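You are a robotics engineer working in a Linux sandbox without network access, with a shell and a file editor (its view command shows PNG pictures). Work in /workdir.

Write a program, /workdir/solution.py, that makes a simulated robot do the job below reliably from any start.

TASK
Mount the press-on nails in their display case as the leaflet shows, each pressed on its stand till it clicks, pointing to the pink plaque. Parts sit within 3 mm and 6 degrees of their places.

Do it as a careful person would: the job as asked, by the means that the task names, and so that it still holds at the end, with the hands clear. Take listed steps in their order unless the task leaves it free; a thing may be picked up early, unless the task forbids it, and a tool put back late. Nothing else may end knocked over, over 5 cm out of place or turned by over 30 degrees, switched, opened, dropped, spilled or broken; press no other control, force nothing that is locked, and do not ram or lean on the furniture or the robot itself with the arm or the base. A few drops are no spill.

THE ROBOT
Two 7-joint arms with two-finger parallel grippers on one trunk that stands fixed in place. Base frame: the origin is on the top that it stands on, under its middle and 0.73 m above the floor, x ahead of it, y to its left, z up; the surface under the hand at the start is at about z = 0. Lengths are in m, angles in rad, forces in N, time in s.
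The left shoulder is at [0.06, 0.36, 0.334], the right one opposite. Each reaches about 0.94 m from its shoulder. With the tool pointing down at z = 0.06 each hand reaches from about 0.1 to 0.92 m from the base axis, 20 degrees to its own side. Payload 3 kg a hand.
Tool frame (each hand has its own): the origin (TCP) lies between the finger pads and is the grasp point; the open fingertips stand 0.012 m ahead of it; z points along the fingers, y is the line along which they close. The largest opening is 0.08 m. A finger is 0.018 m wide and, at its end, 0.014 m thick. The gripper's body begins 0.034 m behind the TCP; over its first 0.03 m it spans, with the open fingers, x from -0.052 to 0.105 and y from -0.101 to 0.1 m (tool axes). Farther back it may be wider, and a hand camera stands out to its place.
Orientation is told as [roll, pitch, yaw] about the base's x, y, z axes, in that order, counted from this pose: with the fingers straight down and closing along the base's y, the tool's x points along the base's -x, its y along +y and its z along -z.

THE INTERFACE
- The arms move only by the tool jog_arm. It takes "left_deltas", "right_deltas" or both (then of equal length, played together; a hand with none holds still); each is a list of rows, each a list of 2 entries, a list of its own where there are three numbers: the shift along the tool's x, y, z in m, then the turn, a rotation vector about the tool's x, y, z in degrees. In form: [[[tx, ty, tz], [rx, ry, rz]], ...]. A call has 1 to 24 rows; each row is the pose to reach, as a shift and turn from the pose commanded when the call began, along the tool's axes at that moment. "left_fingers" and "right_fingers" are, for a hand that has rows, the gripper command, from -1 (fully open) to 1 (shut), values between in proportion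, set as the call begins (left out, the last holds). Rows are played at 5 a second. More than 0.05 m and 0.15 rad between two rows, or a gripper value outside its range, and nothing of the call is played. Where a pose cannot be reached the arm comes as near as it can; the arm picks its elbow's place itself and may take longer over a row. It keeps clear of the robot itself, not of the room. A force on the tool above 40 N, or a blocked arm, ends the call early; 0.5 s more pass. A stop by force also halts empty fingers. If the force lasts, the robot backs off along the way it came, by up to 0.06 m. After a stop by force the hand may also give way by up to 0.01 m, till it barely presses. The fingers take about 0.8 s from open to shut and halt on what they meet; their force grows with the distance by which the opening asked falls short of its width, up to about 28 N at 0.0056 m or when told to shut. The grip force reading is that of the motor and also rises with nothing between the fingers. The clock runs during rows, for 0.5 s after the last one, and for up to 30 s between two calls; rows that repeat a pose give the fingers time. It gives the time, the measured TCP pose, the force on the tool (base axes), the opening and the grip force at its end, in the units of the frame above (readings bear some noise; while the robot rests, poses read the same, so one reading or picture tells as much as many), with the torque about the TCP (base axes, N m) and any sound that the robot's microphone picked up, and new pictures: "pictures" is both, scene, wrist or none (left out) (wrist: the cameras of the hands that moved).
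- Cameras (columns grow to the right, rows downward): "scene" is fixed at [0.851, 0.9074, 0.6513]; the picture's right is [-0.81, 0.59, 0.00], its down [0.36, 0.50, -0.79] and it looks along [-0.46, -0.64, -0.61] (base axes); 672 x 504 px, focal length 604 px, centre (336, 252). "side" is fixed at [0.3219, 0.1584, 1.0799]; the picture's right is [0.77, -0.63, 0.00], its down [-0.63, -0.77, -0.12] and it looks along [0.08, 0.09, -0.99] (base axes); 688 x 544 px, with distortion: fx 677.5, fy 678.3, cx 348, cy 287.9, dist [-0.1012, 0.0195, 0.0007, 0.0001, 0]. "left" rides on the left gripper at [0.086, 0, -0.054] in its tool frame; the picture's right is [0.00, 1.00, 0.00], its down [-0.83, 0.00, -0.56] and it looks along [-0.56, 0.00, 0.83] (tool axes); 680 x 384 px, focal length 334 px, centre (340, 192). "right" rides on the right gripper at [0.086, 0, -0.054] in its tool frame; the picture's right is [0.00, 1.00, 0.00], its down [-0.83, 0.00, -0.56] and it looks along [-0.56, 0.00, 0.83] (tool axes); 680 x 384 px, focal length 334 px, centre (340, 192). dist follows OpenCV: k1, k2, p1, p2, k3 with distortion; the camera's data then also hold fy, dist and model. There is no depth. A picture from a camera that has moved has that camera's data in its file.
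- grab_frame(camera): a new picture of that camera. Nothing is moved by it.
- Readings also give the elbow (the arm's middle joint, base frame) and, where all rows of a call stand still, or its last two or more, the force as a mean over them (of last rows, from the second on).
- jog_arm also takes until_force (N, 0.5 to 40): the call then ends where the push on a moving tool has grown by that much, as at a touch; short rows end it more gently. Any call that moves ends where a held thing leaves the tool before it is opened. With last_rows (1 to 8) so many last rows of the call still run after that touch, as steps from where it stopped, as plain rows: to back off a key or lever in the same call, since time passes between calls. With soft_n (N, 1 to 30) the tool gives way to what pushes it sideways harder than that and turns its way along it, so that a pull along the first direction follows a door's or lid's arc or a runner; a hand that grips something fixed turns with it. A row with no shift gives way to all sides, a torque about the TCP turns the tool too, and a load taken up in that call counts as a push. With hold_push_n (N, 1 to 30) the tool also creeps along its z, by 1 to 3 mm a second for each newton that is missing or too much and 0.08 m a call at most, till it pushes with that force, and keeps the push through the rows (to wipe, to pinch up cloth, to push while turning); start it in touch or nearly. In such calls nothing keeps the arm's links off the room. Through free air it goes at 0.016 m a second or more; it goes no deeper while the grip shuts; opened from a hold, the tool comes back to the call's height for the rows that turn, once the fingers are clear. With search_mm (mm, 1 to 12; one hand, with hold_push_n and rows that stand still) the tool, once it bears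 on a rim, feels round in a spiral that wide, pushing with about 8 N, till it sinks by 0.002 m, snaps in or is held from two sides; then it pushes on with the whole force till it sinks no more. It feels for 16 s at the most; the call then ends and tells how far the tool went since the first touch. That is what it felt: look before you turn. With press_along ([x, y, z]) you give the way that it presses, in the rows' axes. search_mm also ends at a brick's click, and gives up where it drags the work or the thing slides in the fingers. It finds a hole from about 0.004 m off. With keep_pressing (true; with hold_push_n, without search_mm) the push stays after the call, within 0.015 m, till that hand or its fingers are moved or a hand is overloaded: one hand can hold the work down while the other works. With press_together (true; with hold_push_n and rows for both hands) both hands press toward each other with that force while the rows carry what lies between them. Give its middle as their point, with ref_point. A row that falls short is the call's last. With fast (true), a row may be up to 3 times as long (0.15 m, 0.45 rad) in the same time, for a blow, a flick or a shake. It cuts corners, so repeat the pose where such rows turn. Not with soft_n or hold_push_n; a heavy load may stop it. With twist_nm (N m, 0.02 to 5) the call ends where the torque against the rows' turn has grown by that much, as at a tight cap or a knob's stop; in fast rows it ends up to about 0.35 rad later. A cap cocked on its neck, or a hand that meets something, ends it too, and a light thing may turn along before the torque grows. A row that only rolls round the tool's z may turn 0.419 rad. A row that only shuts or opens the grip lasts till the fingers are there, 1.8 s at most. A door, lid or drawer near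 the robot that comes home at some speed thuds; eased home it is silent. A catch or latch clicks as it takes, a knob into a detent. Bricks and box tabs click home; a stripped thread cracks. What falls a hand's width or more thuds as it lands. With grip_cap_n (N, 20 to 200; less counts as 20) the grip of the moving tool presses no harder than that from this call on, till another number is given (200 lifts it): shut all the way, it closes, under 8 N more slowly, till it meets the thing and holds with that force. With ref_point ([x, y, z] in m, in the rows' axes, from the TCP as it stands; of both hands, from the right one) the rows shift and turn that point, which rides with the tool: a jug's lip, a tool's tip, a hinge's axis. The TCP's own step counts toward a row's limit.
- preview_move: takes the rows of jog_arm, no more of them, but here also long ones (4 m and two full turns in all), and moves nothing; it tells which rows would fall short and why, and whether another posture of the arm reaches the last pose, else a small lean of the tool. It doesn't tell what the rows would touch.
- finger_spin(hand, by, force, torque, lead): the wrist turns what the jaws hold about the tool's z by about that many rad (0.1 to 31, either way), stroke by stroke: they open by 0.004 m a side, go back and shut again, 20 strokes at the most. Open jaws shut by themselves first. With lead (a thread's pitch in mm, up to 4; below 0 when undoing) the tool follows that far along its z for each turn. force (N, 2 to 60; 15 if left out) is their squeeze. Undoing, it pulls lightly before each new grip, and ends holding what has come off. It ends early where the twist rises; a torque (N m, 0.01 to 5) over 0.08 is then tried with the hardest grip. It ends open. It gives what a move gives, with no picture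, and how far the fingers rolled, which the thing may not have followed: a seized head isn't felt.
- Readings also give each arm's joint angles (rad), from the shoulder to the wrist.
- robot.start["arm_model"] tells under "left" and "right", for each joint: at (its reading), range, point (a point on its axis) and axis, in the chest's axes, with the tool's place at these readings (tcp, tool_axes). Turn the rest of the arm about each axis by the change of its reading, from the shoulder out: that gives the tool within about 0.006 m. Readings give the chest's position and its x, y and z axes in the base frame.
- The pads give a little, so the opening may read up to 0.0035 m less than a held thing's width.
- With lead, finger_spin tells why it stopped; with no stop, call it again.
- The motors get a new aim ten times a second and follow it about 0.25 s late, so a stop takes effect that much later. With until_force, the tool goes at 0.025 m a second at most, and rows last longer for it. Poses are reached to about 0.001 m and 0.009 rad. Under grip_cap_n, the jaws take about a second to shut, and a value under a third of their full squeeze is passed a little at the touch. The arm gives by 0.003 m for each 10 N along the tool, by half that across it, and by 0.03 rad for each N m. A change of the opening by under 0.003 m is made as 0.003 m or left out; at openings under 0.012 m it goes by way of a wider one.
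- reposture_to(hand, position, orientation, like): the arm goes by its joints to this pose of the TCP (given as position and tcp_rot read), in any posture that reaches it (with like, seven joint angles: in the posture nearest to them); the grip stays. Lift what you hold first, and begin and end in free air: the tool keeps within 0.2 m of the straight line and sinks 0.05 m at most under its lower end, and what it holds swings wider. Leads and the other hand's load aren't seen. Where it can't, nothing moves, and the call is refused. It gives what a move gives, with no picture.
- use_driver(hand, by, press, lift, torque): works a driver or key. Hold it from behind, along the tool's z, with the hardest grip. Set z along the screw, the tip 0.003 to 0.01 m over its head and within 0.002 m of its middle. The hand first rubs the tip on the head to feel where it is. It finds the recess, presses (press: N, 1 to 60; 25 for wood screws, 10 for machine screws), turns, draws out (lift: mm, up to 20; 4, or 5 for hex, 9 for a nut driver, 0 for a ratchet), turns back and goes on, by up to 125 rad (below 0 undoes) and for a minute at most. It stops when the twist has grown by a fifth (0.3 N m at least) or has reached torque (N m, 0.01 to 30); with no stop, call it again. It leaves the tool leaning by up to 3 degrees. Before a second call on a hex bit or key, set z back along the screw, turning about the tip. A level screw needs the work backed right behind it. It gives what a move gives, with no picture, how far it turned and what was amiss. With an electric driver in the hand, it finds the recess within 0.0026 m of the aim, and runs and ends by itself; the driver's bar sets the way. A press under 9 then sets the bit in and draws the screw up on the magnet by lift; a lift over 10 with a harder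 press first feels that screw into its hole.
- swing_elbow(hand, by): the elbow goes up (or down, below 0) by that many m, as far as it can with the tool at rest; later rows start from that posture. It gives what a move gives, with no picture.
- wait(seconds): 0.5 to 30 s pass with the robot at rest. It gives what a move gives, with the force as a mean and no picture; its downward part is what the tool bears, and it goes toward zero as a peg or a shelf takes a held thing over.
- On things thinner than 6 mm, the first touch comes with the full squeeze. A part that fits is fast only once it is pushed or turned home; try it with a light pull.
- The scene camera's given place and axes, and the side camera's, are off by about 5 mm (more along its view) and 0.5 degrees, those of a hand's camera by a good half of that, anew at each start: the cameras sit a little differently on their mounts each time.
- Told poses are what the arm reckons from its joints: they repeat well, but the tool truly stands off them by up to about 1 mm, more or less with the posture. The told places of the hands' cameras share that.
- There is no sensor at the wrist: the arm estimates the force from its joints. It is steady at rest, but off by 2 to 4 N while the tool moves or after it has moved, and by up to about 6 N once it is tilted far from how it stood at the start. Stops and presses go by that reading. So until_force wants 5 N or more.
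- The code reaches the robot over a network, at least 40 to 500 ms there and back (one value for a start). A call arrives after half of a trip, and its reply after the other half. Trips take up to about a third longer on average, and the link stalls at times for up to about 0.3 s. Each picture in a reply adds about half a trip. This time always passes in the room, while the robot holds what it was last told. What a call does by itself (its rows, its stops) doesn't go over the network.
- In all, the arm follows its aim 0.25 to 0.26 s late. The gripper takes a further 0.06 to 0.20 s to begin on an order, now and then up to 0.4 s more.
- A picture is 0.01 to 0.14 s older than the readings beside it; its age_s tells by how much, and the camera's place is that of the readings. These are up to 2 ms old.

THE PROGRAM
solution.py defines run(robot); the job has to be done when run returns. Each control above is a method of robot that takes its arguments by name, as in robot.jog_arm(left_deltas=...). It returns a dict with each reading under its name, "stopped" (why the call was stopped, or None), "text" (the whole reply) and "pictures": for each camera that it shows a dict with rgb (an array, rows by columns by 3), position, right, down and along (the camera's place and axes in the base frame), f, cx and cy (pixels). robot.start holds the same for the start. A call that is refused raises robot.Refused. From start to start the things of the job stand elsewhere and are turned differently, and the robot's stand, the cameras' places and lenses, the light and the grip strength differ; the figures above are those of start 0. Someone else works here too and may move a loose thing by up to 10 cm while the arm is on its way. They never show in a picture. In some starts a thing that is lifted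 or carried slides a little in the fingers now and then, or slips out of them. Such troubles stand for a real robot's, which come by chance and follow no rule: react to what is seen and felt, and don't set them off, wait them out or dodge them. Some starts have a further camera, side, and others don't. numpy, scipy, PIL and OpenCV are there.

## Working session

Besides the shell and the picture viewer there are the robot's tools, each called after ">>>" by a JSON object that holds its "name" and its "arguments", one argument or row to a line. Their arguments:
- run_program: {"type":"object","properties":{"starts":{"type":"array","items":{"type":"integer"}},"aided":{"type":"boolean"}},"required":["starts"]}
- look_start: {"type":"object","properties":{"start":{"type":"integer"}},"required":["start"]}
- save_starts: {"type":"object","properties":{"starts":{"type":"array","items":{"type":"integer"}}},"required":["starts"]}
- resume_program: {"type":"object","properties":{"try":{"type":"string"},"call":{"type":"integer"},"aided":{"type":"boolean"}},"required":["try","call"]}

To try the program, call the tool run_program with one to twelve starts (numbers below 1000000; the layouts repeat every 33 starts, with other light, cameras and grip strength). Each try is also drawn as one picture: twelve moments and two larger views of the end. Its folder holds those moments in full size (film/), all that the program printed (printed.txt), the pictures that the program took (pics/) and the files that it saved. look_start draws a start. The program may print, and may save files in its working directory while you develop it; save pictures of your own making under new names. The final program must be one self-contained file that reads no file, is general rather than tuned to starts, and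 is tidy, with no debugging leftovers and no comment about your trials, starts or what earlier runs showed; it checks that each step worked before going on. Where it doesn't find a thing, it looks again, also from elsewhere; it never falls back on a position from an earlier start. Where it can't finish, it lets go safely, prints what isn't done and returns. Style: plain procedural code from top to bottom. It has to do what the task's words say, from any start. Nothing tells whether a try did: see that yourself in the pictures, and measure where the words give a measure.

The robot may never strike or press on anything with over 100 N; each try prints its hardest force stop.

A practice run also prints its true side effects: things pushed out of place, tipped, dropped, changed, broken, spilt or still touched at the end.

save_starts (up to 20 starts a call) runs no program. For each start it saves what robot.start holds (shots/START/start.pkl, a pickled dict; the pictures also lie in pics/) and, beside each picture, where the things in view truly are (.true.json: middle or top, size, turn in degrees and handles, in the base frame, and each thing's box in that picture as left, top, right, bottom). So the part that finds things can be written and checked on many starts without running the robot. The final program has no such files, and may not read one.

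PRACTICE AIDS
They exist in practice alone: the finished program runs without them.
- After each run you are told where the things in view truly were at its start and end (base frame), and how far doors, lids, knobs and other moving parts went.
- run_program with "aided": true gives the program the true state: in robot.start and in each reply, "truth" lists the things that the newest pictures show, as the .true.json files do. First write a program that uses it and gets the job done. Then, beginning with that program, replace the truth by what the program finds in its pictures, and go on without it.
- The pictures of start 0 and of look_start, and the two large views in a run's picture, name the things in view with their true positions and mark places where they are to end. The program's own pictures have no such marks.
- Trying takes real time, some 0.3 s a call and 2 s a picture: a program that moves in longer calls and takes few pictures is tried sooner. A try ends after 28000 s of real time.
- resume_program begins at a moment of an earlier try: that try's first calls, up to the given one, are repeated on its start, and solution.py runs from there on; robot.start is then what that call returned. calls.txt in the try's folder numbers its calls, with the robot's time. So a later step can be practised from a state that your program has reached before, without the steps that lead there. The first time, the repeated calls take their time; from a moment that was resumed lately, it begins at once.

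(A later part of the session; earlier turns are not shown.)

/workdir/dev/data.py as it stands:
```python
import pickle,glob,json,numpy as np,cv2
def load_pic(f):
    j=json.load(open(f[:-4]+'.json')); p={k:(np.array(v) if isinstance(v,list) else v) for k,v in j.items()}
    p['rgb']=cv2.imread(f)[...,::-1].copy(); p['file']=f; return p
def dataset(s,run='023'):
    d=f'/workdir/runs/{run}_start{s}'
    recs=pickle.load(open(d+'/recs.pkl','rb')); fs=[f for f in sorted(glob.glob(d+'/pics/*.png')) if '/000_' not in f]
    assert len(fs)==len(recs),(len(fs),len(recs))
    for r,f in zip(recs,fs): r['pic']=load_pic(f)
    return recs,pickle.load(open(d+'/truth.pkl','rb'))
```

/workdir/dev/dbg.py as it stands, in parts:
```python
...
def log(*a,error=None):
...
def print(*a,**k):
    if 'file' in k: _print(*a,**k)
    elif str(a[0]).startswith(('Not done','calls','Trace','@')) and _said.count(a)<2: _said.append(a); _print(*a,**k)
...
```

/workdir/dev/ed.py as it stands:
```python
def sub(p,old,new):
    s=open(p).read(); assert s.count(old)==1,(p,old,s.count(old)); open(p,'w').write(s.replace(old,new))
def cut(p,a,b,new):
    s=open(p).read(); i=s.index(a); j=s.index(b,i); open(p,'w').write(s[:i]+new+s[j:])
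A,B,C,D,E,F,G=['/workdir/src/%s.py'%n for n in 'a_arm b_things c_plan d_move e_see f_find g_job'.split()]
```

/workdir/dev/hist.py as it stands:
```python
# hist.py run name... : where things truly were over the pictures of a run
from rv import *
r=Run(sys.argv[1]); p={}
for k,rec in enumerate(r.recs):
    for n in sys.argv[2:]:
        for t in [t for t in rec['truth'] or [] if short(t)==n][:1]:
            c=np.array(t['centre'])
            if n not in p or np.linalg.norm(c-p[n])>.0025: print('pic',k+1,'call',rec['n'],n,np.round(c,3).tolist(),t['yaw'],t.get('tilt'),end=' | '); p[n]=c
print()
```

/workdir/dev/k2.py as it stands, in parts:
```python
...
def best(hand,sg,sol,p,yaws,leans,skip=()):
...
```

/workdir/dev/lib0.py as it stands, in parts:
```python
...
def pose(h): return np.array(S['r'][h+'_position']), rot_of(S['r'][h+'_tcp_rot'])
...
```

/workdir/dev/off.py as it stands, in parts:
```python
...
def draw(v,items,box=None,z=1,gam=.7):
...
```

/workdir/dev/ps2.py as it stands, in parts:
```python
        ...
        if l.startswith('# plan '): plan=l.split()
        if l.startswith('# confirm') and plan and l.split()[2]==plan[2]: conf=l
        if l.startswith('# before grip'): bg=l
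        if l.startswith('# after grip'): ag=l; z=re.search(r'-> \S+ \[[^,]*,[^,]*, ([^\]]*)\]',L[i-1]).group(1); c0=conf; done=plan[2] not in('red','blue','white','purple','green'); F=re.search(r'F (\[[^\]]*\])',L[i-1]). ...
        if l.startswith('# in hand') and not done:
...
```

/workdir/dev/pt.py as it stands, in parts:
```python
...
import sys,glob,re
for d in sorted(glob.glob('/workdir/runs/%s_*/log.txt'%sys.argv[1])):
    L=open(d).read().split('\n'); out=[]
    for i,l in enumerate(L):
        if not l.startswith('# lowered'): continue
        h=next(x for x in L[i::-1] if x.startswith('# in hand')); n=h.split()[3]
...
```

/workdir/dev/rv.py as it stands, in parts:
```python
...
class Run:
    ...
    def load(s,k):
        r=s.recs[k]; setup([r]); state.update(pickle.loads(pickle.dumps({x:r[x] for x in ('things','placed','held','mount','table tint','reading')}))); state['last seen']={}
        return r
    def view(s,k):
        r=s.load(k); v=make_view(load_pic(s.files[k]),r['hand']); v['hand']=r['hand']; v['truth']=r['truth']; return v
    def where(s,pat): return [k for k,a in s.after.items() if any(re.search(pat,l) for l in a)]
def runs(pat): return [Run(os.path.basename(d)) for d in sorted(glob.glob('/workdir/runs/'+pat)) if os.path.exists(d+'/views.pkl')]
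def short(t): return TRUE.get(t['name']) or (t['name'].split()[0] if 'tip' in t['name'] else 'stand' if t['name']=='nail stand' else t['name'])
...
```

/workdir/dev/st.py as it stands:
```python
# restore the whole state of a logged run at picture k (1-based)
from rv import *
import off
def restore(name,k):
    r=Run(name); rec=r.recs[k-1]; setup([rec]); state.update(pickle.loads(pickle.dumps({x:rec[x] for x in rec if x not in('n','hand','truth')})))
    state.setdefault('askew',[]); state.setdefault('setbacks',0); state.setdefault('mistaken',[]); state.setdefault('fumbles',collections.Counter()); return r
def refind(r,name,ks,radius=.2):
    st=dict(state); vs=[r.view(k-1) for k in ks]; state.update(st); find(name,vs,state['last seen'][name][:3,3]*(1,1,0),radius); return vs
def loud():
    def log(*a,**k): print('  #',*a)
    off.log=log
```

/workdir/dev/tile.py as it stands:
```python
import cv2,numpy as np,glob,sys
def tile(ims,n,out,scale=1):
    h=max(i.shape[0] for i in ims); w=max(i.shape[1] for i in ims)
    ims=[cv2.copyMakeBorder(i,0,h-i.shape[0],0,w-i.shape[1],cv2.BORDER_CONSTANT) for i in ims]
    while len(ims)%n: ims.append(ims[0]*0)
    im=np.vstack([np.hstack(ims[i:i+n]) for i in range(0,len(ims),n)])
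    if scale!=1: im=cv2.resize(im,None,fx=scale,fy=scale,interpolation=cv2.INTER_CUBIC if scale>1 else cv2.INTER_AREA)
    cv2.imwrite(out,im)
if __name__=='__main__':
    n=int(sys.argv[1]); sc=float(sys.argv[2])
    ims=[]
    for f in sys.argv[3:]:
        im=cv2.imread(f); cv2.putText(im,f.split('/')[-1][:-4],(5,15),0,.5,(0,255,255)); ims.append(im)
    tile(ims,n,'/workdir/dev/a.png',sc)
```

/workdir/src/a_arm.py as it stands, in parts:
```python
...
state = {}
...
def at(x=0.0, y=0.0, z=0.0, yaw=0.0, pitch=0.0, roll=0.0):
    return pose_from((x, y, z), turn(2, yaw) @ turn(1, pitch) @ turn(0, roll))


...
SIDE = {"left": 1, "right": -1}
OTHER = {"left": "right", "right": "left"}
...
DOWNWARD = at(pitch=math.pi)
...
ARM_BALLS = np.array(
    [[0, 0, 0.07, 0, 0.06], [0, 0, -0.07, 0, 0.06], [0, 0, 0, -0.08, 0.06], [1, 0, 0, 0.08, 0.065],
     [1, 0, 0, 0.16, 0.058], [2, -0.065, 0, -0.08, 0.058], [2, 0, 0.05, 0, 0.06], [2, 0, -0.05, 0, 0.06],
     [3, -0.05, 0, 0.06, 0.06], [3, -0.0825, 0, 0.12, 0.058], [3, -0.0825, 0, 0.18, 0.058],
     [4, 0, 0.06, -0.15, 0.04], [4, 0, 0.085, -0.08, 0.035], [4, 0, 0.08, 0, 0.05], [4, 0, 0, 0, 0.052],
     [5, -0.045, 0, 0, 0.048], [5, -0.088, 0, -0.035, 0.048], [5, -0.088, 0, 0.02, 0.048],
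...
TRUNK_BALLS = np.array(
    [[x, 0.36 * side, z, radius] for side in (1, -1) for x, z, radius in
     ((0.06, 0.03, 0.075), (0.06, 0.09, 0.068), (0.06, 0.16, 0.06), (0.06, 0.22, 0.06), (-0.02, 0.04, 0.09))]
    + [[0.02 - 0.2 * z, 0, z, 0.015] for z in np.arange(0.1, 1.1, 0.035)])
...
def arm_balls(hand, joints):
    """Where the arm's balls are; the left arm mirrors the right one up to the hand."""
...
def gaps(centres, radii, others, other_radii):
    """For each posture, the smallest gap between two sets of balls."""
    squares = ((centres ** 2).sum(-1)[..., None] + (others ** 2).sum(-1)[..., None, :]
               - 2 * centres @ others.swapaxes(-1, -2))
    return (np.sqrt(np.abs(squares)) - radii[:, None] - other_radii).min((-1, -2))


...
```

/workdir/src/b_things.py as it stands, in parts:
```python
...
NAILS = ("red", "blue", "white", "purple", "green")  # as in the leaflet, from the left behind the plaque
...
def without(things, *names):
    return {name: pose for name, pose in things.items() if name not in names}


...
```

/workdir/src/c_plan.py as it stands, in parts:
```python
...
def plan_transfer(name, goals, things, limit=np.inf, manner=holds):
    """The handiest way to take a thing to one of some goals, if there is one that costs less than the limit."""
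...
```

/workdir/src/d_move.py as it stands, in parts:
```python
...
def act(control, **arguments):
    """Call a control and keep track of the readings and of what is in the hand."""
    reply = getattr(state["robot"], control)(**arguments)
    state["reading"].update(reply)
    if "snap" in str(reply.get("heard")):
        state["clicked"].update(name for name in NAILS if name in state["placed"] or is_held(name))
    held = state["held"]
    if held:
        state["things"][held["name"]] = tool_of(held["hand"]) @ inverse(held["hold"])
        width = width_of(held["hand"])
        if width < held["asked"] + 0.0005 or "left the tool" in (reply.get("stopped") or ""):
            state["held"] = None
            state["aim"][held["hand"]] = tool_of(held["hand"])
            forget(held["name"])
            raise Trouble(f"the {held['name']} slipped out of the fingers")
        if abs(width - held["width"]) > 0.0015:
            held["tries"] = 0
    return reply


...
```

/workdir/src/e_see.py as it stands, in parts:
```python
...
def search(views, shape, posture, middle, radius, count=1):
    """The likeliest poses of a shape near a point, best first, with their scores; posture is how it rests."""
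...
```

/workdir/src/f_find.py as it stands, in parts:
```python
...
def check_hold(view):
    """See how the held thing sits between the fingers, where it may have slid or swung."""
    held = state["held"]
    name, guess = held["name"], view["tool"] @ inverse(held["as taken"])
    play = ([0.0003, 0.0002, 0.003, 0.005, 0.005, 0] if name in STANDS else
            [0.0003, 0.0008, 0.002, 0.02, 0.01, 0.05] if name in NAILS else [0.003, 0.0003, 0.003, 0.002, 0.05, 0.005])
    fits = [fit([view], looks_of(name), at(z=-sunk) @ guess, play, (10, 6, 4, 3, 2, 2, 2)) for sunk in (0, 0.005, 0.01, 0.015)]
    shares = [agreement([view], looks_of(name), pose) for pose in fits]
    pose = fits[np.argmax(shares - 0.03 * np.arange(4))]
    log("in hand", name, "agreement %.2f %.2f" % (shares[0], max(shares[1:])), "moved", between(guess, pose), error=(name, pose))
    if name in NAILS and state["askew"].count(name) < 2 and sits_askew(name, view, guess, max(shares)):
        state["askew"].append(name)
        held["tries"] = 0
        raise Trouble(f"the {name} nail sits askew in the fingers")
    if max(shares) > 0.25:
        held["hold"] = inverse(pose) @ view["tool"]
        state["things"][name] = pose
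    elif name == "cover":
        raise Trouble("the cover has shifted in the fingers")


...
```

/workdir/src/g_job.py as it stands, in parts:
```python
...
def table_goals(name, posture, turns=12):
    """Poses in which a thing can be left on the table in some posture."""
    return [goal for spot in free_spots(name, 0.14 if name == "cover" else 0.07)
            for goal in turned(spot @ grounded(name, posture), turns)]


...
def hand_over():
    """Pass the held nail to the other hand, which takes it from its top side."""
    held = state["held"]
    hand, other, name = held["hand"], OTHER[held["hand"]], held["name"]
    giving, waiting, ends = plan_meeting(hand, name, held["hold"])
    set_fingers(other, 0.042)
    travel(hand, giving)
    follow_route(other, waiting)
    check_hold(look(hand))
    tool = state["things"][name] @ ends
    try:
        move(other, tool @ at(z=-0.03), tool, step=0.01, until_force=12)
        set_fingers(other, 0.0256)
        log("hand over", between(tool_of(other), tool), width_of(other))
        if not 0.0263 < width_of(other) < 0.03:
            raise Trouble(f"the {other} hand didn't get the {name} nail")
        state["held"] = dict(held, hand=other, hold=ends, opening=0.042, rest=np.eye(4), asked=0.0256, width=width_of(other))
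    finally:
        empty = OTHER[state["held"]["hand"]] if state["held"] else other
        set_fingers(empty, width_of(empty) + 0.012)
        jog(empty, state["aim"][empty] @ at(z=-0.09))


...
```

```bash
cd /workdir/dev; cat > gr.py <<'E'
# gr.py run : every grip of a fallen thing and what came of it
import sys,glob,re
for d in sorted(glob.glob('/workdir/runs/%s_*/log.txt'%sys.argv[1])):
    L=open(d).read().split('\n'); out=[]
    for i,l in enumerate(L):
        if not l.startswith(('# after grip','# hand over')): continue
        p=next(x for x in L[i::-1] if x.startswith('# plan')); c=next(x for x in L[i::-1] if x.startswith('# confirm')); n=p.split()[2]
        b=next(x for x in L[i::-1] if re.match(r'\d+ jog',x)); z=eval(re.search(r'-> \S+ (\[.*?\])',b)[1])[2]; T=c.split()[-1]
        if n in('cover','rack','base') or (n=='stand')!=(sys.argv[2]=='s') or T in'01' and z>.02: continue
        w=l.split(']')[1].split()
        s='%s@%d '%(n[0],i)+('HAND' if 'hand over' in l else 'T%s L%s z%.0f%s'%(T,p.split()[-1].replace('-0.00','0'),z*1000,' R' if 'rough' in l else ''))+' w%.1f'%(1000*float(w[0]))
        if len(w)>2: s+='/%.1f'%(1000*float(w[2]))
        for j,x in enumerate(L[i+1:]):
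            if 'TROUBLE' in x: s+=' !+%d '%j+re.sub(r'.* the (\w+)( \d)? ','',x.replace('out of the fingers','').replace('in the fingers','').replace('get the','get'))[:14]; break
            if x.startswith(('# plan','# found','# hand over','# lowered')): break
        out.append(s)
    if out: print(d.split('start')[1].split('/')[0],'; '.join(out))
E
python3 gr.py 040 n | cut -c1-600 | head -14
```

```text
1010 g@1007 T180 L0 z23 R w27.5/25.7 !+1 slipped ; g@1049 T180 L0 z23 R w27.5/22.6; g@1096 T180 L0 z12 w11.7/6.7; g@1109 HAND w27.5; g@1168 T1 L-0.15 z14 w12.4/6.7
1011 r@387 T180 L0 z12 w16.0/10.7; r@400 HAND w27.6; r@454 T1 L0 z13 w16.3/10.7; b@575 T1 L0.30 z15 R w27.6/22.6; b@623 T1 L0 z13 w12.9/7.9; w@711 T2 L0.15 z32 w14.2/9.1; p@780 T2 L0 z32 w12.9/7.9; p@829 T1 L0 z13 w12.7/7.9; g@897 T4 L0.15 z32 w12.0/6.7; g@957 T1 L-0.30 z15 w12.3/6.7
1013 r@564 T1 L0.45 z15 w15.9/10.7 !+11 hand fell shor; p@818 T180 L0 z13 w12.9/7.9; p@830 HAND w27.8; p@880 T21 L0 z13 w15.5/7.9 !+16 slipped ; p@942 T180 L0 z13 w12.9/7.9; p@954 HAND w27.8; p@1004 T1 L0 z13 w12.9/7.9
1015 r@536 T180 L0 z12 w15.2/10.7; r@549 HAND w27.5; r@601 T1 L0 z12 w15.2/10.7 !+2 slipped ; r@650 T1 L0 z12 w15.2/10.7; p@961 T180 L0 z12 w12.3/7.9; p@974 HAND w27.5; p@1026 T1 L0.30 z15 w13.2/7.9 !+5 slipped ; p@1079 T1 L0.60 z15 w12.7/7.9
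1016 r@503 T180 L0 z22 w10.2/10.7 !+1 didn't get red; r@540 T180 L0 z12 w15.4/10.7; r@553 HAND w27.5; r@607 T1 L0.30 z14 w16.0/10.7; b@683 T7 L0 z32 w12.5/7.9; b@731 T1 L0 z12 w12.5/7.9; w@891 T180 L0 z22 R w27.5/25.8 !+1 slipped ; p@957 T17 L0.45 z31 w12.5/7.9 !+13 nail sits aske; p@1015 T180 L0 z12 w12.2/7.9; p@1028 HAND w27.5; p@1079 T1 L0 z12 w12.5/7.9; g@1149 T43 L0 z31 w8.3/6.7 !+1 didn't get gre
1018 r@407 T180 L0 z12 w16.2/10.7; r@422 HAND w27.5; r@474 T1 L0 z12 w15.7/10.7; p@780 T180 L0 z12 R w27.5/25.7 !+1 slipped ; p@823 T180 L0 z12 R w27.5/22.5 !+1 slipped ; p@870 T180 L-0.30 z25 R w7.0/7.9 !+1 didn't get pur; g@951 T180 L0 z12 w11.6/6.7; g@964 HAND w27.5; g@1023 T1 L0 z13 w11.6/6.7; g@1086 T180 L0 z12 w11.6/6.7 !+11 nail sits aske; g@1147 T180 L0 z12 w11.9/6.7; g@1160 HAND w27.5
1021 r@515 T1 L0 z13 w15.7/10.7 !+5 slipped ; r@577 T180 L0 z13 w15.7/10.7; r@590 HAND w27.6; r@641 T1 L0 z12 w15.6/10.7; w@834 T1 L0 z12 w13.7/9.1
1022 g@869 T1 L0 z12 w11.6/6.7 !+13 nail sits aske
993 r@515 T180 L0 z22 R w27.1/22.5; r@560 T180 L0 z12 w15.8/10.7; r@573 HAND w27.7; r@626 T1 L0.45 z15 w15.8/10.7 !+2 slipped ; r@665 T180 L0 z12 w15.8/10.7; r@678 HAND w27.7; r@732 T1 L0.45 z15 w15.8/10.7 !+7 slipped ; b@790 T18 L0.45 z31 w13.2/7.9; w@933 T15 L0.45 z31 w13.9/9.1 !+17 slipped ; p@1081 T19 L-0.15 z32 w12.5/7.9; p@1197 T1 L0.45 z15 w13.2/7.9
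994 p@736 T2 L-0.15 z32 w12.5/7.9
```

```bash
cd /workdir/dev; cat > tilts.py <<'E'
# tilts.py pattern : tilt of the nails on the rack over time, with the slides
from rv import *
for r in runs(sys.argv[1]):
    out=[]; p=None
    for k,rec in enumerate(r.recs):
        if any(l.startswith('plan rack') for l in r.after.get(k,[])): out.append('SLIDE')
        ts={short(t)[0]:t.get('tilt') for t in rec['truth'] or [] if 'tip' in t['name'] and .026<t['centre'][2]<.035 and not (rec['held'] and rec['held']['name']==short(t))}
        if ts and (p is None or any(abs(ts[n]-p.get(n,0))>2 for n in ts)):
            out.append('%ds:'%rec['reading']['time']+''.join('%s%d'%x for x in ts.items())); p={**(p or {}),**ts}
    if len(out)>1: print(r.d.split('/')[-1].replace('start',''),*out[1:])
E
python3 tilts.py '0[34][089]*' | cut -c1-330 | head -20
```

```text
038_14 SLIDE SLIDE SLIDE
038_2 SLIDE
038_4 SLIDE
038_6 SLIDE
038_7 SLIDE
038_8 678s:b4w4p4g6
039_17 SLIDE 613s:p18g1
039_20 362s:b0w0p0g7 450s:b7w21p1g20 534s:b10w22p1g21 643s:b18w23p2g21 818s:b18w25p6g22 899s:b18w26p17g22 961s:b18w40p17g22 963s:b18w50p17g22 969s:b18w46p17g23
039_21 SLIDE
039_22 594s:b17w45p17g21
039_24 SLIDE SLIDE
040_1011 SLIDE 761s:w2p2g4
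040_1015 SLIDE
040_1016 639s:b7w8p7g10 SLIDE 1030s:p18g43 1450s:g74
040_1018 SLIDE
040_993 534s:b17w15p17g20 SLIDE
040_994 SLIDE SLIDE SLIDE
```

```bash
cd /workdir
for d in runs/040_*; do grep -n -E "out of reach|no clear way|stopped on its way|blocked" $d/log.txt | grep -v TROUBLE | sed -E "s/jog_arm//; s/\{.*\} -> [0-9.]+//; s/F \[[^]]*\] w [0-9.]+//; s/, /,/g" | cut -c1-300 | sed "s|^|${d#runs/040_start} |" | head -3; done | head -14
```

```text
1010 1286:738  r  [0.27,0.3222,0.1819] [-0.007,0.005,-2.363]  [0.583,0.937,0.967,1.454,-0.803,1.166,-2.248] ['right hand out of reach,approached as far as the arm can: row 2 (row 2: the arm would meet the other arm; short by 0.004 m and 0.0 rad)']
1013 174:87  r  [0.4212,0.4458,0.0601] [0.004,0.503,-2.094]  [1.169,1.52,-0.051,0.436,-0.024,0.686,-2.993] ['right hand out of reach,approached as far as the arm can: row 1 (row 1: the arm is stretched; short by 0.005 m and 0.0 rad)']
1013 496:270  r  [0.2543,0.3536,0.1193] [0.004,0.302,-1.573]  [0.848,0.819,0.51,1.632,-0.517,0.527,-3.129] ["right hand out of reach,approached as far as the arm can: row 2 (row 2: the arm would meet the robot's body; short by 0.006 m and 0.0 rad)"]
1013 505:273  r  [0.2542,0.3538,0.12] [0.005,0.302,-1.564]  [0.84,0.82,0.522,1.63,-0.525,0.531,-3.133] ["right hand out of reach,approached as far as the arm can: row 2 (row 2: the arm would meet the robot's body; short by 0.006 m and 0.0 rad)"]
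1016 418:232  r  [0.0987,-0.244,0.1181] [0.016,1.084,1.07]  [-0.691,1.367,1.302,2.775,-0.829,1.88,1.035] ["right hand out of reach,approached as far as the arm can: row 2 (row 2: the arm would meet the robot's body; short by 0.007 m and 0.087 rad)"]
1016 660:371  l  [0.3076,-0.3585,0.1214] [0.0,0.0,-2.632]  [0.592,1.408,1.323,1.122,-1.314,1.422,-0.956] ['left hand out of reach,approached as far as the arm can: row 3 (row 3: the arm would meet the other arm; short by 0.023 m and 0.0 rad)']
1016 1324:730  l  [0.2727,-0.2932,0.1863] [0.0,0.0,-1.047]  [0.761,0.668,0.604,1.616,-0.433,0.993,0.456] ['left hand out of reach,approached as far as the arm can: row 2 (row 2: the arm would meet the other arm; short by 0.014 m and 0.0 rad)']
994 671:364  r  [0.0454,0.1604,0.1045] [0.0,0.0,-2.918]  [0.48,0.686,1.084,2.257,-0.939,0.768,-1.138] ["right hand out of reach,approached as far as the arm can: row 2 (row 2: the arm would meet the robot's body; short by 0.013 m and 0.017 rad)"]
994 682:370  r  [0.0451,0.1597,0.1109] [-0.002,0.152,0.209]  [0.621,0.513,0.908,2.288,-0.447,0.616,1.642] ["right hand out of reach,approached as far as the arm can: row 1 (row 1: the arm would meet the robot's body; short by 0.005 m and 0.0 rad)"]
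994 693:376  r  [0.0449,0.1601,0.1123] [0.002,-0.146,-2.932]  [0.618,0.513,0.915,2.288,-0.459,0.621,-1.491] ["right hand out of reach,approached as far as the arm can: row 1 (row 1: the arm would meet the robot's body; short by 0.006 m and 0.0 rad)"]
```

```bash
cd /workdir/dev; cat gp.py | head -30; python3 gp.py 2>&1 | tail -22 | cut -c1-200
```

```text
from off import *
import collections
bad=[];good=collections.defaultdict(list)
def pair(h,q):
    c=arm_balls(h,q[None])[0]; r=ARM_BALLS[:,4]
    d=np.linalg.norm(c[4:,None]-TRUNK_BALLS[:,:3],axis=-1)-r[4:,None]-TRUNK_BALLS[:,3]; i,j=np.unravel_index(d.argmin(),d.shape)
    e=np.linalg.norm(c[13:,None]-c[:5],axis=-1)-r[13:,None]-r[:5]; k,l=np.unravel_index(e.argmin(),e.shape)
    o=(np.linalg.norm((np.abs(c-(0.019,-0.36*SIDE[h],0.07))-(0.113,0.095,0.07)).clip(0),axis=-1)-r)+.013
    own='own' if (j<5)==(h=='left') else 'oth'
    return min((d.min(),f'b{i+4}-'+(f'{own}{j%5}' if j<10 else 'mast')),(e.min(),f'b{k+13}-b{l}'),(o.min(),f'b{o.argmin()}-foot'))
for f in sorted(glob.glob('/workdir/runs/03[0389]_start*/log.txt')+glob.glob('/workdir/runs/04*_start*/log.txt')):
    seen=set()
    for l in open(f):
        m=re.match(r'\d+ jog_arm (\w) .* w \S+ (\[[^\]]*\]) (.*)',l)
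        if not m: continue
        h={'l':'left','r':'right'}[m[1]]; q=np.array(eval(m[2])); g,p=pair(h,q)
        if "robot's body" in m[3] or 'other arm' in m[3] or 'itself' in m[3]:
            if (p,round(g,2)) not in seen: seen.add((p,round(g,2))); bad.append((p,round(g*1000),f.split('/')[3][1:3]+'_'+f.split('start')[1].split('/')[0],q[3:6].round(1).tolist()))
        elif g<.03: good[p].append(g)
for b in sorted(bad): print(*b,'| min ok %.0f'%(1000*min(good[b[0]],default=9)))
print({p:round(1000*min(v)) for p,v in sorted(good.items())})
b24-oth3 75 40_1010 [1.5, -0.8, 1.2] | min ok 9000
b28-foot 145 38_2 [2.0, -0.3, 1.1] | min ok 25
b28-oth2 73 39_26 [1.3, -1.4, 1.6] | min ok 9000
b28-oth3 78 38_9 [1.3, -1.3, 1.4] | min ok 9000
b28-oth3 91 40_994 [1.2, -1.4, 1.5] | min ok 9000
b29-foot 28 33_6 [1.9, -0.0, 0.5] | min ok 28
b29-oth2 32 39_23 [1.6, -0.5, 0.5] | min ok 9000
b29-oth2 35 40_1013 [1.6, -0.5, 0.5] | min ok 9000
b29-oth2 36 40_1013 [1.6, -0.5, 0.5] | min ok 9000
b29-oth3 66 40_1016 [1.6, -0.4, 1.0] | min ok 9000
b29-own2 41 40_994 [2.9, -2.7, -0.4] | min ok 9000
b30-foot 19 33_0 [2.1, 0.2, 0.5] | min ok 26
b33-foot 29 33_8 [2.1, 0.8, 0.5] | min ok 27
b35-foot 68 39_26 [1.3, -1.1, 1.4] | min ok 18
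b35-own2 42 40_994 [2.9, -2.7, -0.4] | min ok 9000
b4-own3 93 40_1016 [1.1, -1.3, 1.4] | min ok 9000
b4-own3 95 40_994 [1.2, -1.4, 1.5] | min ok 9000
Traceback (most recent call last):
  File "/workdir/dev/gp.py", line 21, in <module>
    print({p:round(1000*min(v)) for p,v in sorted(good.items())})
                        ~~~^^^
ValueError: min() iterable argument is empty
```

```bash
cd /workdir/dev; cat > gp.py <<'E'
from off import *
import collections
bad=collections.defaultdict(list);good=collections.defaultdict(list); B=[];G=[]
def pair(h,q,qo):
    c=arm_balls(h,q[None])[0]; r=ARM_BALLS[:,4]; co=arm_balls(OTHER[h],qo[None])[0]
    d=np.linalg.norm(c[4:,None]-TRUNK_BALLS[:,:3],axis=-1)-r[4:,None]-TRUNK_BALLS[:,3]; i,j=np.unravel_index(d.argmin(),d.shape)
    e=np.linalg.norm(c[13:,None]-c[:5],axis=-1)-r[13:,None]-r[:5]; k,l=np.unravel_index(e.argmin(),e.shape)
    a=np.linalg.norm(c[:,None]-co,axis=-1)-r[:,None]-r; m,n=np.unravel_index(a.argmin(),a.shape)
    o=(np.linalg.norm((np.abs(c-(0.019,-0.36*SIDE[h],0.07))-(0.113,0.095,0.07)).clip(0),axis=-1)-r)+.005
    own='own' if (j<5)==(h=='left') else 'oth'; nm=lambda i:'cam' if i==23 else 'hand' if i>17 else 'b%d'%i
    return min((d.min(),nm(i+4)+'-'+(f'{own}{j%5}' if j<10 else 'mast')),(e.min(),f'{nm(k+13)}-b{l}'),(o.min(),f'{nm(o.argmin())}-foot'),(a.min(),f'{nm(m)}-o{n}'))
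for f in sorted(glob.glob('/workdir/runs/03[0389]_start*/log.txt')+glob.glob('/workdir/runs/0[4-9]*_start*/log.txt')):
    Q={}
    for l in open(f):
        m=re.match(r'\d+ (jog_arm|reposture_to) (\w) .* w \S+ (\[[^\]]*\]) (.*)',l)
        if not m: continue
        h={'l':'left','r':'right'}[m[2]]; q=Q[h]=np.array(eval(m[3]))
        if m[1]!='jog_arm' or OTHER[h] not in Q: continue
        why='body' if "robot's body" in m[4] else 'arm' if 'meet the other arm' in m[4] else 'self' if 'itself' in m[4] else None
        (B if why else G).append((h,q,Q[OTHER[h]],why,f.split('/')[3]))
pickle.dump((B,G),open('/tmp/gaps.pkl','wb'))
for h,q,qo,why,f in B:
    g,p=pair(h,q,qo); bad[p,why].append(round(g*1000))
for h,q,qo,why,f in G[::2]:
    g,p=pair(h,q,qo); good[p].append(round(1000*g))
for (p,why),v in sorted(bad.items()): print(p,why,sorted(set(v)),'| ok',sorted(good[p])[:60:12])
E
python3 gp.py | head -30
```

```text
b13-b0 body [40, 48] | ok [29, 107, 124, 134, 144]
b13-o0 arm [20, 23, 24, 26, 27, 36] | ok [17, 23, 28, 29, 31]
b14-mast body [18] | ok [17]
b16-b0 body [21, 49] | ok [29, 50, 57, 60, 63]
b16-o29 arm [7] | ok [20, 105]
b17-o0 body [27, 29, 30, 31] | ok [16, 44, 102]
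cam-b0 body [43, 44] | ok [39]
cam-b1 body [44] | ok [38]
cam-own2 body [37] | ok [29, 100, 106, 108, 116]
hand-foot body [2, 4, 11, 16, 18, 19, 20, 21, 35] | ok [10, 17, 19, 24, 28]
hand-o0 arm [25] | ok [28]
hand-own2 body [41, 42] | ok [42]
```

```bash
cd /workdir/dev; cat > /tmp/a.py <<'E'
import sys; sys.path.insert(0,'/workdir/dev')
from off import *
B,G=pickle.load(open('/tmp/gaps.pkl','rb'))
def near(h,q,lo=4):
    c=arm_balls(h,q[None])[0][lo:]; r=ARM_BALLS[lo:,4]; best=[]
    for s in (1,-1):
        rel=(c-(.06,.36*s,0))*(1,s,1); d=np.linalg.norm(rel-rel.clip((0,0,0),(0,0,.334)),axis=1)-r; i=d.argmin()
        best.append((round(1000*d[i]),int(i+lo),'own' if s==SIDE[h] else 'oth',np.round(1000*rel[i]).astype(int).tolist()))
    return min(best)
seen=set()
for h,q,qo,why,f in B:
    n=near(h,q); k=(n[1],n[2],why,f)
    if k not in seen: seen.add(k); print(why,*n,f.replace('start',''))
ok=collections.defaultdict(list)
for h,q,qo,why,f in G:
    n=near(h,q,11)
    if n[0]<112: ok[n[1],n[2]].append(n)
for k,v in sorted(ok.items()): print('ok',*min(v),len(v))
E
python3 /tmp/a.py | head -60
```

```text
body 91 20 oth [11, -111, 168] 033_0
body 102 4 own [25, -80, 470] 033_6
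body 100 29 oth [87, -80, 168] 033_6
body 100 20 oth [54, -108, 154] 033_8
arm 102 4 own [142, -73, 350] 038_15
arm 102 4 own [37, -65, 476] 038_2
body 102 4 own [-4, 25, 492] 038_4
body 102 4 own [97, 120, 376] 038_8
arm 102 4 own [134, -74, 380] 038_9
arm 102 4 own [130, -72, 393] 039_16
body 95 23 own [114, -37, 140] 039_16
body 102 4 own [16, -155, 371] 039_18
body 92 29 oth [108, -18, 169] 039_23
arm 102 4 own [139, -78, 328] 039_26
body 102 4 own [6, -28, 491] 039_27
arm 102 4 own [108, -71, 429] 040_1010
body 95 29 oth [111, -22, 167] 040_1013
body 102 4 own [121, 100, 366] 040_1016
arm 102 4 own [131, -88, 360] 040_1016
body 102 4 own [90, -47, 458] 040_994
body 100 28 oth [-18, -129, 182] 040_994
body 101 24 oth [-20, -129, 183] 040_994
body 100 24 own [-17, -129, 183] 040_994
body 101 28 own [-18, -130, 184] 040_994
arm 102 4 own [138, -79, 356] 040_994
ok 90 13 own [131, 48, 270] 15
ok 111 19 oth [22, -142, 150] 5
ok 91 20 oth [10, -111, 176] 25
ok 110 21 oth [16, -129, 117] 2
ok 110 23 oth [121, -61, 204] 6
ok 89 23 own [76, 86, 228] 44
ok 101 24 oth [-19, -129, 191] 11
ok 101 24 own [-17, -129, 191] 3
ok 101 28 oth [-18, -130, 190] 3
ok 100 28 own [-18, -129, 191] 2
ok 94 29 oth [108, -27, 205] 20
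```

```bash
cd /workdir/dev; python3 - <<'E'
from ed import *
sub(A,"(0.06, 0.16, 0.06), (0.06, 0.22, 0.06)","(0.06, 0.16, 0.085), (0.06, 0.22, 0.068)")
E
cat > /tmp/a.py <<'E'
import sys; sys.path.insert(0,'/workdir/dev')
from st import *
ims=[]
for n,pat in (('040_start1020','found stand 4'),('040_start990','found stand 4'),('040_start1018','found white'),('040_start1010','white slipped'),('040_start993','white slipped'),('040_start994','found blue')):
    r=Run(n); k=r.where(pat)[-1]+(2 if 'slip' in pat else 0); v=r.view(k); print(n,k+1)
    ims.append(cv2.resize(draw(v,[]),None,fx=.8,fy=.8))
cv2.imwrite('/tmp/v.png',np.vstack([np.hstack(ims[:3]),np.hstack(ims[3:])]))
E
python3 /tmp/a.py
```

```text
040_start1020 50
040_start990 21
040_start1018 85
040_start1010 85
040_start993 125
040_start994 78
```

View /tmp/v.png

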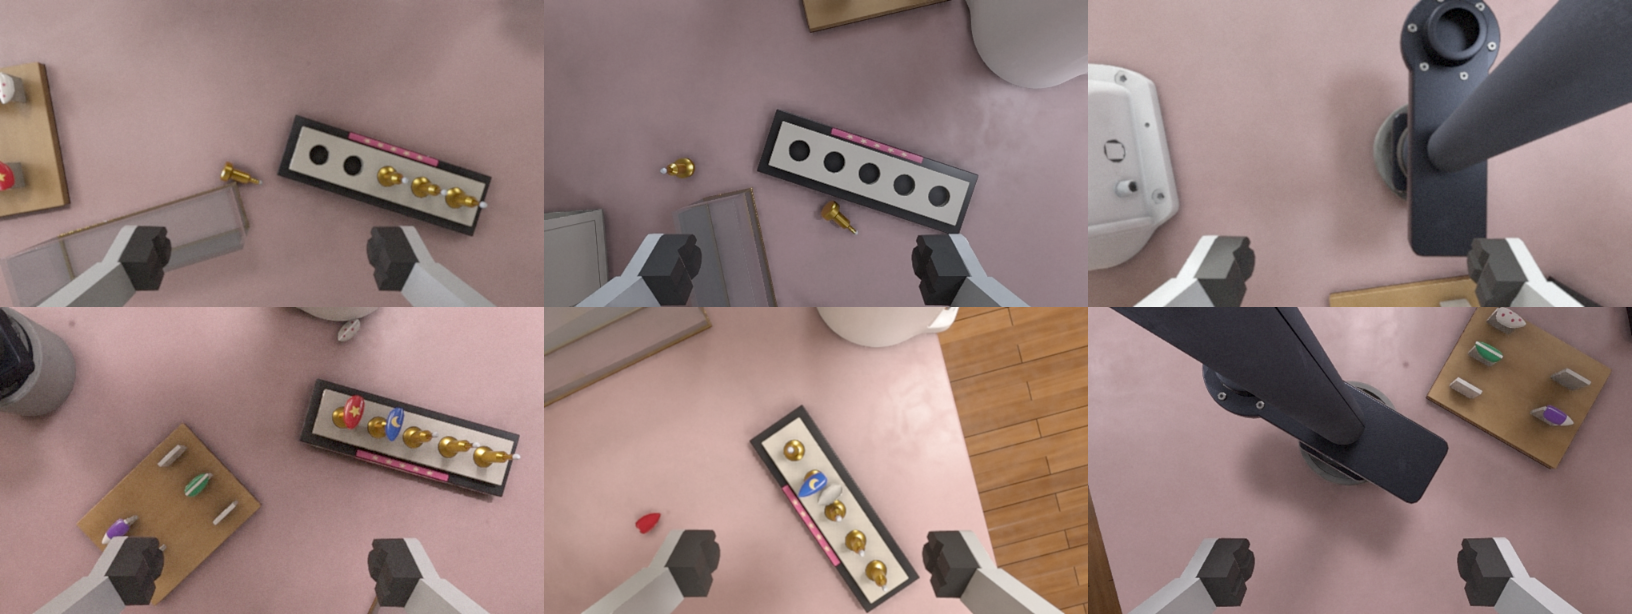

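```bash
cd /workdir/dev; cat > /tmp/a.py <<'E'
import sys; sys.path.insert(0,'/workdir/dev')
from st import *
for n,k in (('040_start1020',52),('040_start990',23)):
    r=restore(n,k); th=state['things']; name='stand 4'
    for label,T in (('all',th),('nocover',without(th,'cover')),('nobase',without(th,'base'))):
        t=time.time(); print(n,label,'%.1f'%plan_transfer(name,table_goals(name,at(pitch=.42)),T)['cost'],'%.1f'%plan_transfer(name,table_goals(name,th[name]),T,manner=rough_holds)['cost'],'%.0fs'%(time.time()-t))
    print('cover pick',plan_transfer('cover',table_goals('cover',th['cover']),th)['cost'])
E
python3 /tmp/a.py
```

```text
040_start1020 all inf inf 0s
040_start1020 nocover inf 1.3 1s
040_start1020 nobase inf 5.0 0s
cover pick 0.03328332567798367
040_start990 all inf inf 0s
040_start990 nocover inf 4.9 0s
040_start990 nobase 3.6 3.0 1s
cover pick 0.6904113324114138
```

```bash
cd /workdir; cat > dev/ln.sh <<'E'
#!/bin/bash
# ln.sh run from to : compact log lines
sed -n "$2,$3p" runs/$1/log.txt | grep -v -E "^# (fits|guesses)${V:+|$V}" | sed -E "s/'(left|right)_//g; s/jog_arm/jog/; s/reposture_to/rep/; s/; the commanded pose.*//; s/, /,/g; s/'like': \[[^]]*\]//; s/'position': \[[^]]*\],//; s/ w ([0-9.]+) \[[^]]*\]/ w \1/; s/'?deltas': //; s/,\[[^]]*\]\]\)/)/; s/ -> [0-9.]+//; s/agreement //; s/true tilt/T/; s/ mm / /; s/ deg//; s/stopped in row [0-9]+ \([a-z ]*\): the force on the tool/F/; s/changed by as much as was asked//; s/'until_force'/uf/; s/ \[\]$//" | cut -c1-${W:-150}
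E
chmod +x dev/ln.sh; dev/ln.sh 040_start1018 640 654; echo; dev/ln.sh 040_start993 938 952; echo; dev/ln.sh 040_start993 796 828 | grep -E "in hand|placed|lowered|picture"
```

```text
# carry cost 0.6
356 rep r {} [0.2196,0.2242,0.1474] [0.012,-0.005,2.627] F [-0.6,1.1,0.2] w 0.013
357 picture 74 right
# in hand white 0.10 0.11 moved [0.0 0.1 0.4 -0.0 0.0 0.0] | err 0.4 1.2 -0.1 yaw 0 tilt 0 T 25
# confirm base 0.73 moved [-0.5 -0.1 -0.1 -0.0 -0.0 0.0] | err -0.9 0.4 5.6 yaw 0 tilt 0 T 0
358 jog r {(6,[[0.0004,0.0001,0.0651]),uf: 12} [0.2195,0.2238,0.0832] [0.01,-0.005,2.625] F [-1.7,0.7,0.4] w 0.013
359 picture 75 right
# in hand white 0.14 0.12 moved [-0.0 0.1 1.0 0.1 -0.0 0.6] | err 0.3 0.8 0.2 yaw 1 tilt 0 T 25
# confirm base 0.64 moved [0.4 -0.2 0.5 -0.0 -0.1 -0.0] | err -0.5 0.7 6.1 yaw 0 tilt 0 T 0
360 jog r {(5,[[0.0002,-0.0004,0.014]),uf: 8} [0.2196,0.2239,0.069] [0.003,-0.003,2.625] F [-0.1,1.2,0.6] w 0.013
361 jog r {(11,[[0.0001,-0.0001,0.0145]),uf: 5} [0.2196,0.2244,0.0572] [0.001,-0.003,2.625] F [0.3,0.2,4.1] w 0.0086 ['stopped in row 10 (right hand):
# TROUBLE white nail the white slipped out of the fingers

523 rep l {} [0.3561,0.4057,0.1469] [-0.056,0.301,-0.822] F [-0.7,-1.4,0.1] w 0.0139
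524 rep l {} [0.2996,0.4447,0.1481] [-0.002,0.447,-0.443] F [0.3,-1.2,0.1] w 0.0139
525 picture 122 left
# in hand white 0.53 0.53 moved [-0.1 0.0 -0.6 0.1 -0.0 -1.0] | err 0.7 -0.4 0.1 yaw -1 tilt 0 T 20
# confirm base 0.74 moved [0.0 0.2 -0.2 0.0 -0.0 0.2] | err -0.1 0.2 5.7 yaw -0 tilt 0 T 0
526 jog l {(5,[[-0.0278,0.0001,0.0583]),uf: 12} [0.3003,0.4445,0.0833] [-0.004,0.449,-0.421] F [1.0,-1.1,1.6] w 0.0139
527 picture 123 left
# in hand white 0.49 0.46 moved [0.1 0.2 -1.1 0.1 -0.0 -0.1] | err 0.2 0.6 -1.3 yaw -1 tilt 0 T 20
# confirm base 0.68 moved [0.2 0.1 0.4 0.1 -0.0 0.0] | err -0.1 0.4 6.1 yaw -0 tilt 0 T 0
528 jog l {(5,[[-0.006,0.0,0.0122]),uf: 8} [0.3008,0.4447,0.0698] [-0.003,0.449,-0.436] F [0.9,-0.7,1.5] w 0.0139
529 jog l {(11,[[-0.0063,-0.0,0.0131]),uf: 5} [0.301,0.4445,0.0582] [-0.002,0.449,-0.436] F [0.6,-2.9,5.4] w 0.0086 ["F 
# TROUBLE white nail the white slipped out of the fingers

450 picture 105 right
# in hand blue 0.48 0.53 moved [0.1 -0.6 -1.5 -0.2 -0.0 0.9] | err -0.9 -0.8 -2.2 yaw 2 tilt 0 T 22
452 picture 106 right
# in hand blue 0.49 0.55 moved [0.1 -0.7 -1.6 -0.1 -0.0 0.8] | err 0.7 -1.3 -1.8 yaw 1 tilt 0 T 23
# lowered (0,0) [0.9 -0.5 -0.9 -0.0 0.0 0.0]
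458 picture 107 right
# placed blue 0.15 [-1.3 4.1 -0.0 0.0 -0.0 0.5] | err -14.7 13.8 33.4 yaw 16 tilt 0 T 1
464 picture 108 left
# placed blue 0.00 [0.4 0.0 -0.0 -0.0 0.0 0.1] | err -14.2 15.4 33.5 yaw 16 tilt 0 T 1
```

```bash
cd /workdir/dev; cat > it.py <<'E'
# it.py pattern : in-hand tilt after picks from level nails
from rv import *
rows=[]
for r in runs(sys.argv[1]):
    L=r.log
    for i,l in enumerate(L):
        if not l.startswith('# after grip'): continue
        p=next(x for x in L[i::-1] if x.startswith('# plan')); c=next(x for x in L[i::-1] if x.startswith('# confirm')); n=p.split()[2]
        if n not in NAILS or 'true tilt' not in c or int(c.split()[-1])>3: continue
        b=next(x for x in L[i::-1] if re.match(r'\d+ jog',x)); m=re.search(r'-> \S+ (\[.*?\]) (\[.*?\]) F (\[.*?\])',b); pos,rot,F=map(eval,m.groups())
        hs=[]
        for x in L[i+1:i+22]:
            if x.startswith('# in hand '+n) and 'true tilt' in x: hs.append(int(x.split()[-1]))
            if x.startswith(('# plan','# TROU')): break
        if not hs: continue
        tool=at(*pos,*rot[::-1])@DOWNWARD; e=np.array([float(v) for v in c.split('err')[1].split()[:3]]); off=[float(v) for v in L[i-2].split('[')[1].split()[:3]] if 'before' in L[i-2] else [0,0,0]
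        ws=[float(re.search(r' w (\S+)',x)[1]) for x in L[i-1:i+6] if ' w 0' in x]
        rows.append((max(hs),hs,r.d.split('/')[-1].replace('start',''),i,n,'z%.0f'%(1000*pos[2]),'L'+p.split()[-1],'ey %.1f'%(e@tool[:3,1]-off[1]),'ez %.1f'%(e[2]+off[2]),'yaw',c.split('yaw')[1].split()[0],'roll %.3f'%tool[2,1],'w',ws[0],ws[-1],'ASKEW'*any('askew' in x for x in L[i:i+22])))
print(len(rows),collections.Counter(min(r[0],8) for r in rows))
for r in sorted(rows)[::-1]:
    if r[0]>=int(sys.argv[2]): print(*r[1:])
print('ey spread of good',np.round(np.percentile([abs(float(r[7][3:])) for r in rows if r[0]<4],[50,75,90,100]),1))
E
python3 it.py '0[34][089]*' 5 | head -30
```

```text
155 Counter({1: 84, 2: 34, 3: 13, 8: 9, 4: 5, 5: 5, 0: 4, 7: 1})
[91] 040_1018 1023 green z13 L-0.00 ey 0.7 ez -0.7 yaw -0 roll -0.001 w 0.0116 0.0116 
[89] 039_16 1168 green z12 L-0.00 ey 0.1 ez -1.1 yaw 0 roll 0.000 w 0.0116 0.0116 
[25, 25] 040_1018 636 white z31 L-0.00 ey -0.3 ez 0.2 yaw 1 roll 0.005 w 0.0138 0.013 
[1, 25] 039_18 339 red z31 L0.30 ey -0.2 ez -0.2 yaw 0 roll 0.002 w 0.016 0.016 ASKEW
[16] 038_9 490 white z31 L0.45 ey 2.3 ez 0.0 yaw -2 roll 0.003 w 0.0142 0.0142 ASKEW
[1, 16] 039_18 1238 white z12 L-0.00 ey 0.2 ez -1.0 yaw -0 roll -0.002 w 0.014 0.014 
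[8, 8] 038_7 614 purple z32 L-0.15 ey 0.4 ez 0.8 yaw -0 roll 0.002 w 0.0124 0.0124 
[8, 8] 038_10 396 white z32 L-0.00 ey 0.4 ez 1.0 yaw -0 roll -0.002 w 0.0132 0.0132 
[8, 7] 038_2 402 blue z31 L0.45 ey 0.8 ez 0.4 yaw -0 roll -0.006 w 0.0129 0.0129 
[7, 7] 038_8 1231 purple z12 L-0.00 ey 1.0 ez -0.8 yaw -1 roll -0.002 w 0.0124 0.0126 
[5, 5] 040_1015 1138 green z30 L0.45 ey 0.3 ez -1.0 yaw -0 roll -0.002 w 0.012 0.0118 
[5, 5] 039_25 615 blue z31 L-0.00 ey 0.7 ez 0.3 yaw 0 roll 0.004 w 0.0126 0.0126 
[5, 5] 038_9 647 green z31 L0.30 ey 0.1 ez -0.6 yaw -1 roll -0.003 w 0.0119 0.0119 
[5, 5] 038_15 868 white z15 L-0.30 ey 0.3 ez 0.5 yaw -1 roll -0.003 w 0.0135 0.0135 
[4, 5] 040_1021 995 green z31 L0.45 ey -1.1 ez -0.4 yaw -1 roll -0.002 w 0.0123 0.0123 
ey spread of good [0.4 0.6 0.9 1.6]
```

```bash
cd /workdir/dev; cat > /tmp/a.py <<'E'
import sys; sys.path.insert(0,'/workdir/dev')
from st import *
ims=[]
for n,ks in (('040_start1018',(73,74,75)),('040_start993',(122,123,105,106)),('040_start1022',(81,))):
    r=Run(n)
    for k in ks: ims.append(draw(r.view(k-1),[],(270,234,140,150) if k!=73 else (270,170,140,150),2.6))
cv2.imwrite('/tmp/v.png',np.vstack([np.hstack(ims[:4]),np.hstack(ims[4:])]))
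E
python3 /tmp/a.py; cd ..; dev/ln.sh 040_start1018 630 640
```

```text
350 picture 73 right
# confirm white 0.63 moved [-0.1 -0.1 0.3 0.0 -0.0 0.7] | err -0.0 0.7 0.2 yaw 1 tilt 0 T 1
351 jog r {(5,[[0.0001,0.0001,0.0197]),uf: 12} [0.2402,0.047,0.0315] [-0.002,0.004,1.721] F [-0.3,0.8,1.2] w 0.024
352 jog r {(6,[[0.0002,0.0005,0.0002])} [0.2398,0.0468,0.0312] [0.005,-0.002,1.721] F [-1.0,0.5,0.6] w 0.024
# before grip [0.1 0.2 -0.0 0.3 0.1 -0.1]
353 jog r {(2,[[0.0,0.0,0.0]),fingers': 0.772} [0.2398,0.0468,0.0312] [0.005,-0.002,1.73] F [-0.8,0.5,1.3] w 0.0138
# after grip [0.1 0.2 -0.0 0.3 0.1 0.4] 0.0138 asked 0.0091 
354 jog r {(5,[[-0.0,0.0,-0.012])} [0.2397,0.0466,0.043] [0.005,-0.002,1.73] F [-0.8,1.5,0.3] w 0.0138
355 jog r {(5,[[-0.0003,0.0001,-0.078])} [0.2399,0.0462,0.121] [0.005,-0.002,1.73] F [0.8,-0.4,1.0] w 0.0138
# carry cost 0.6
```

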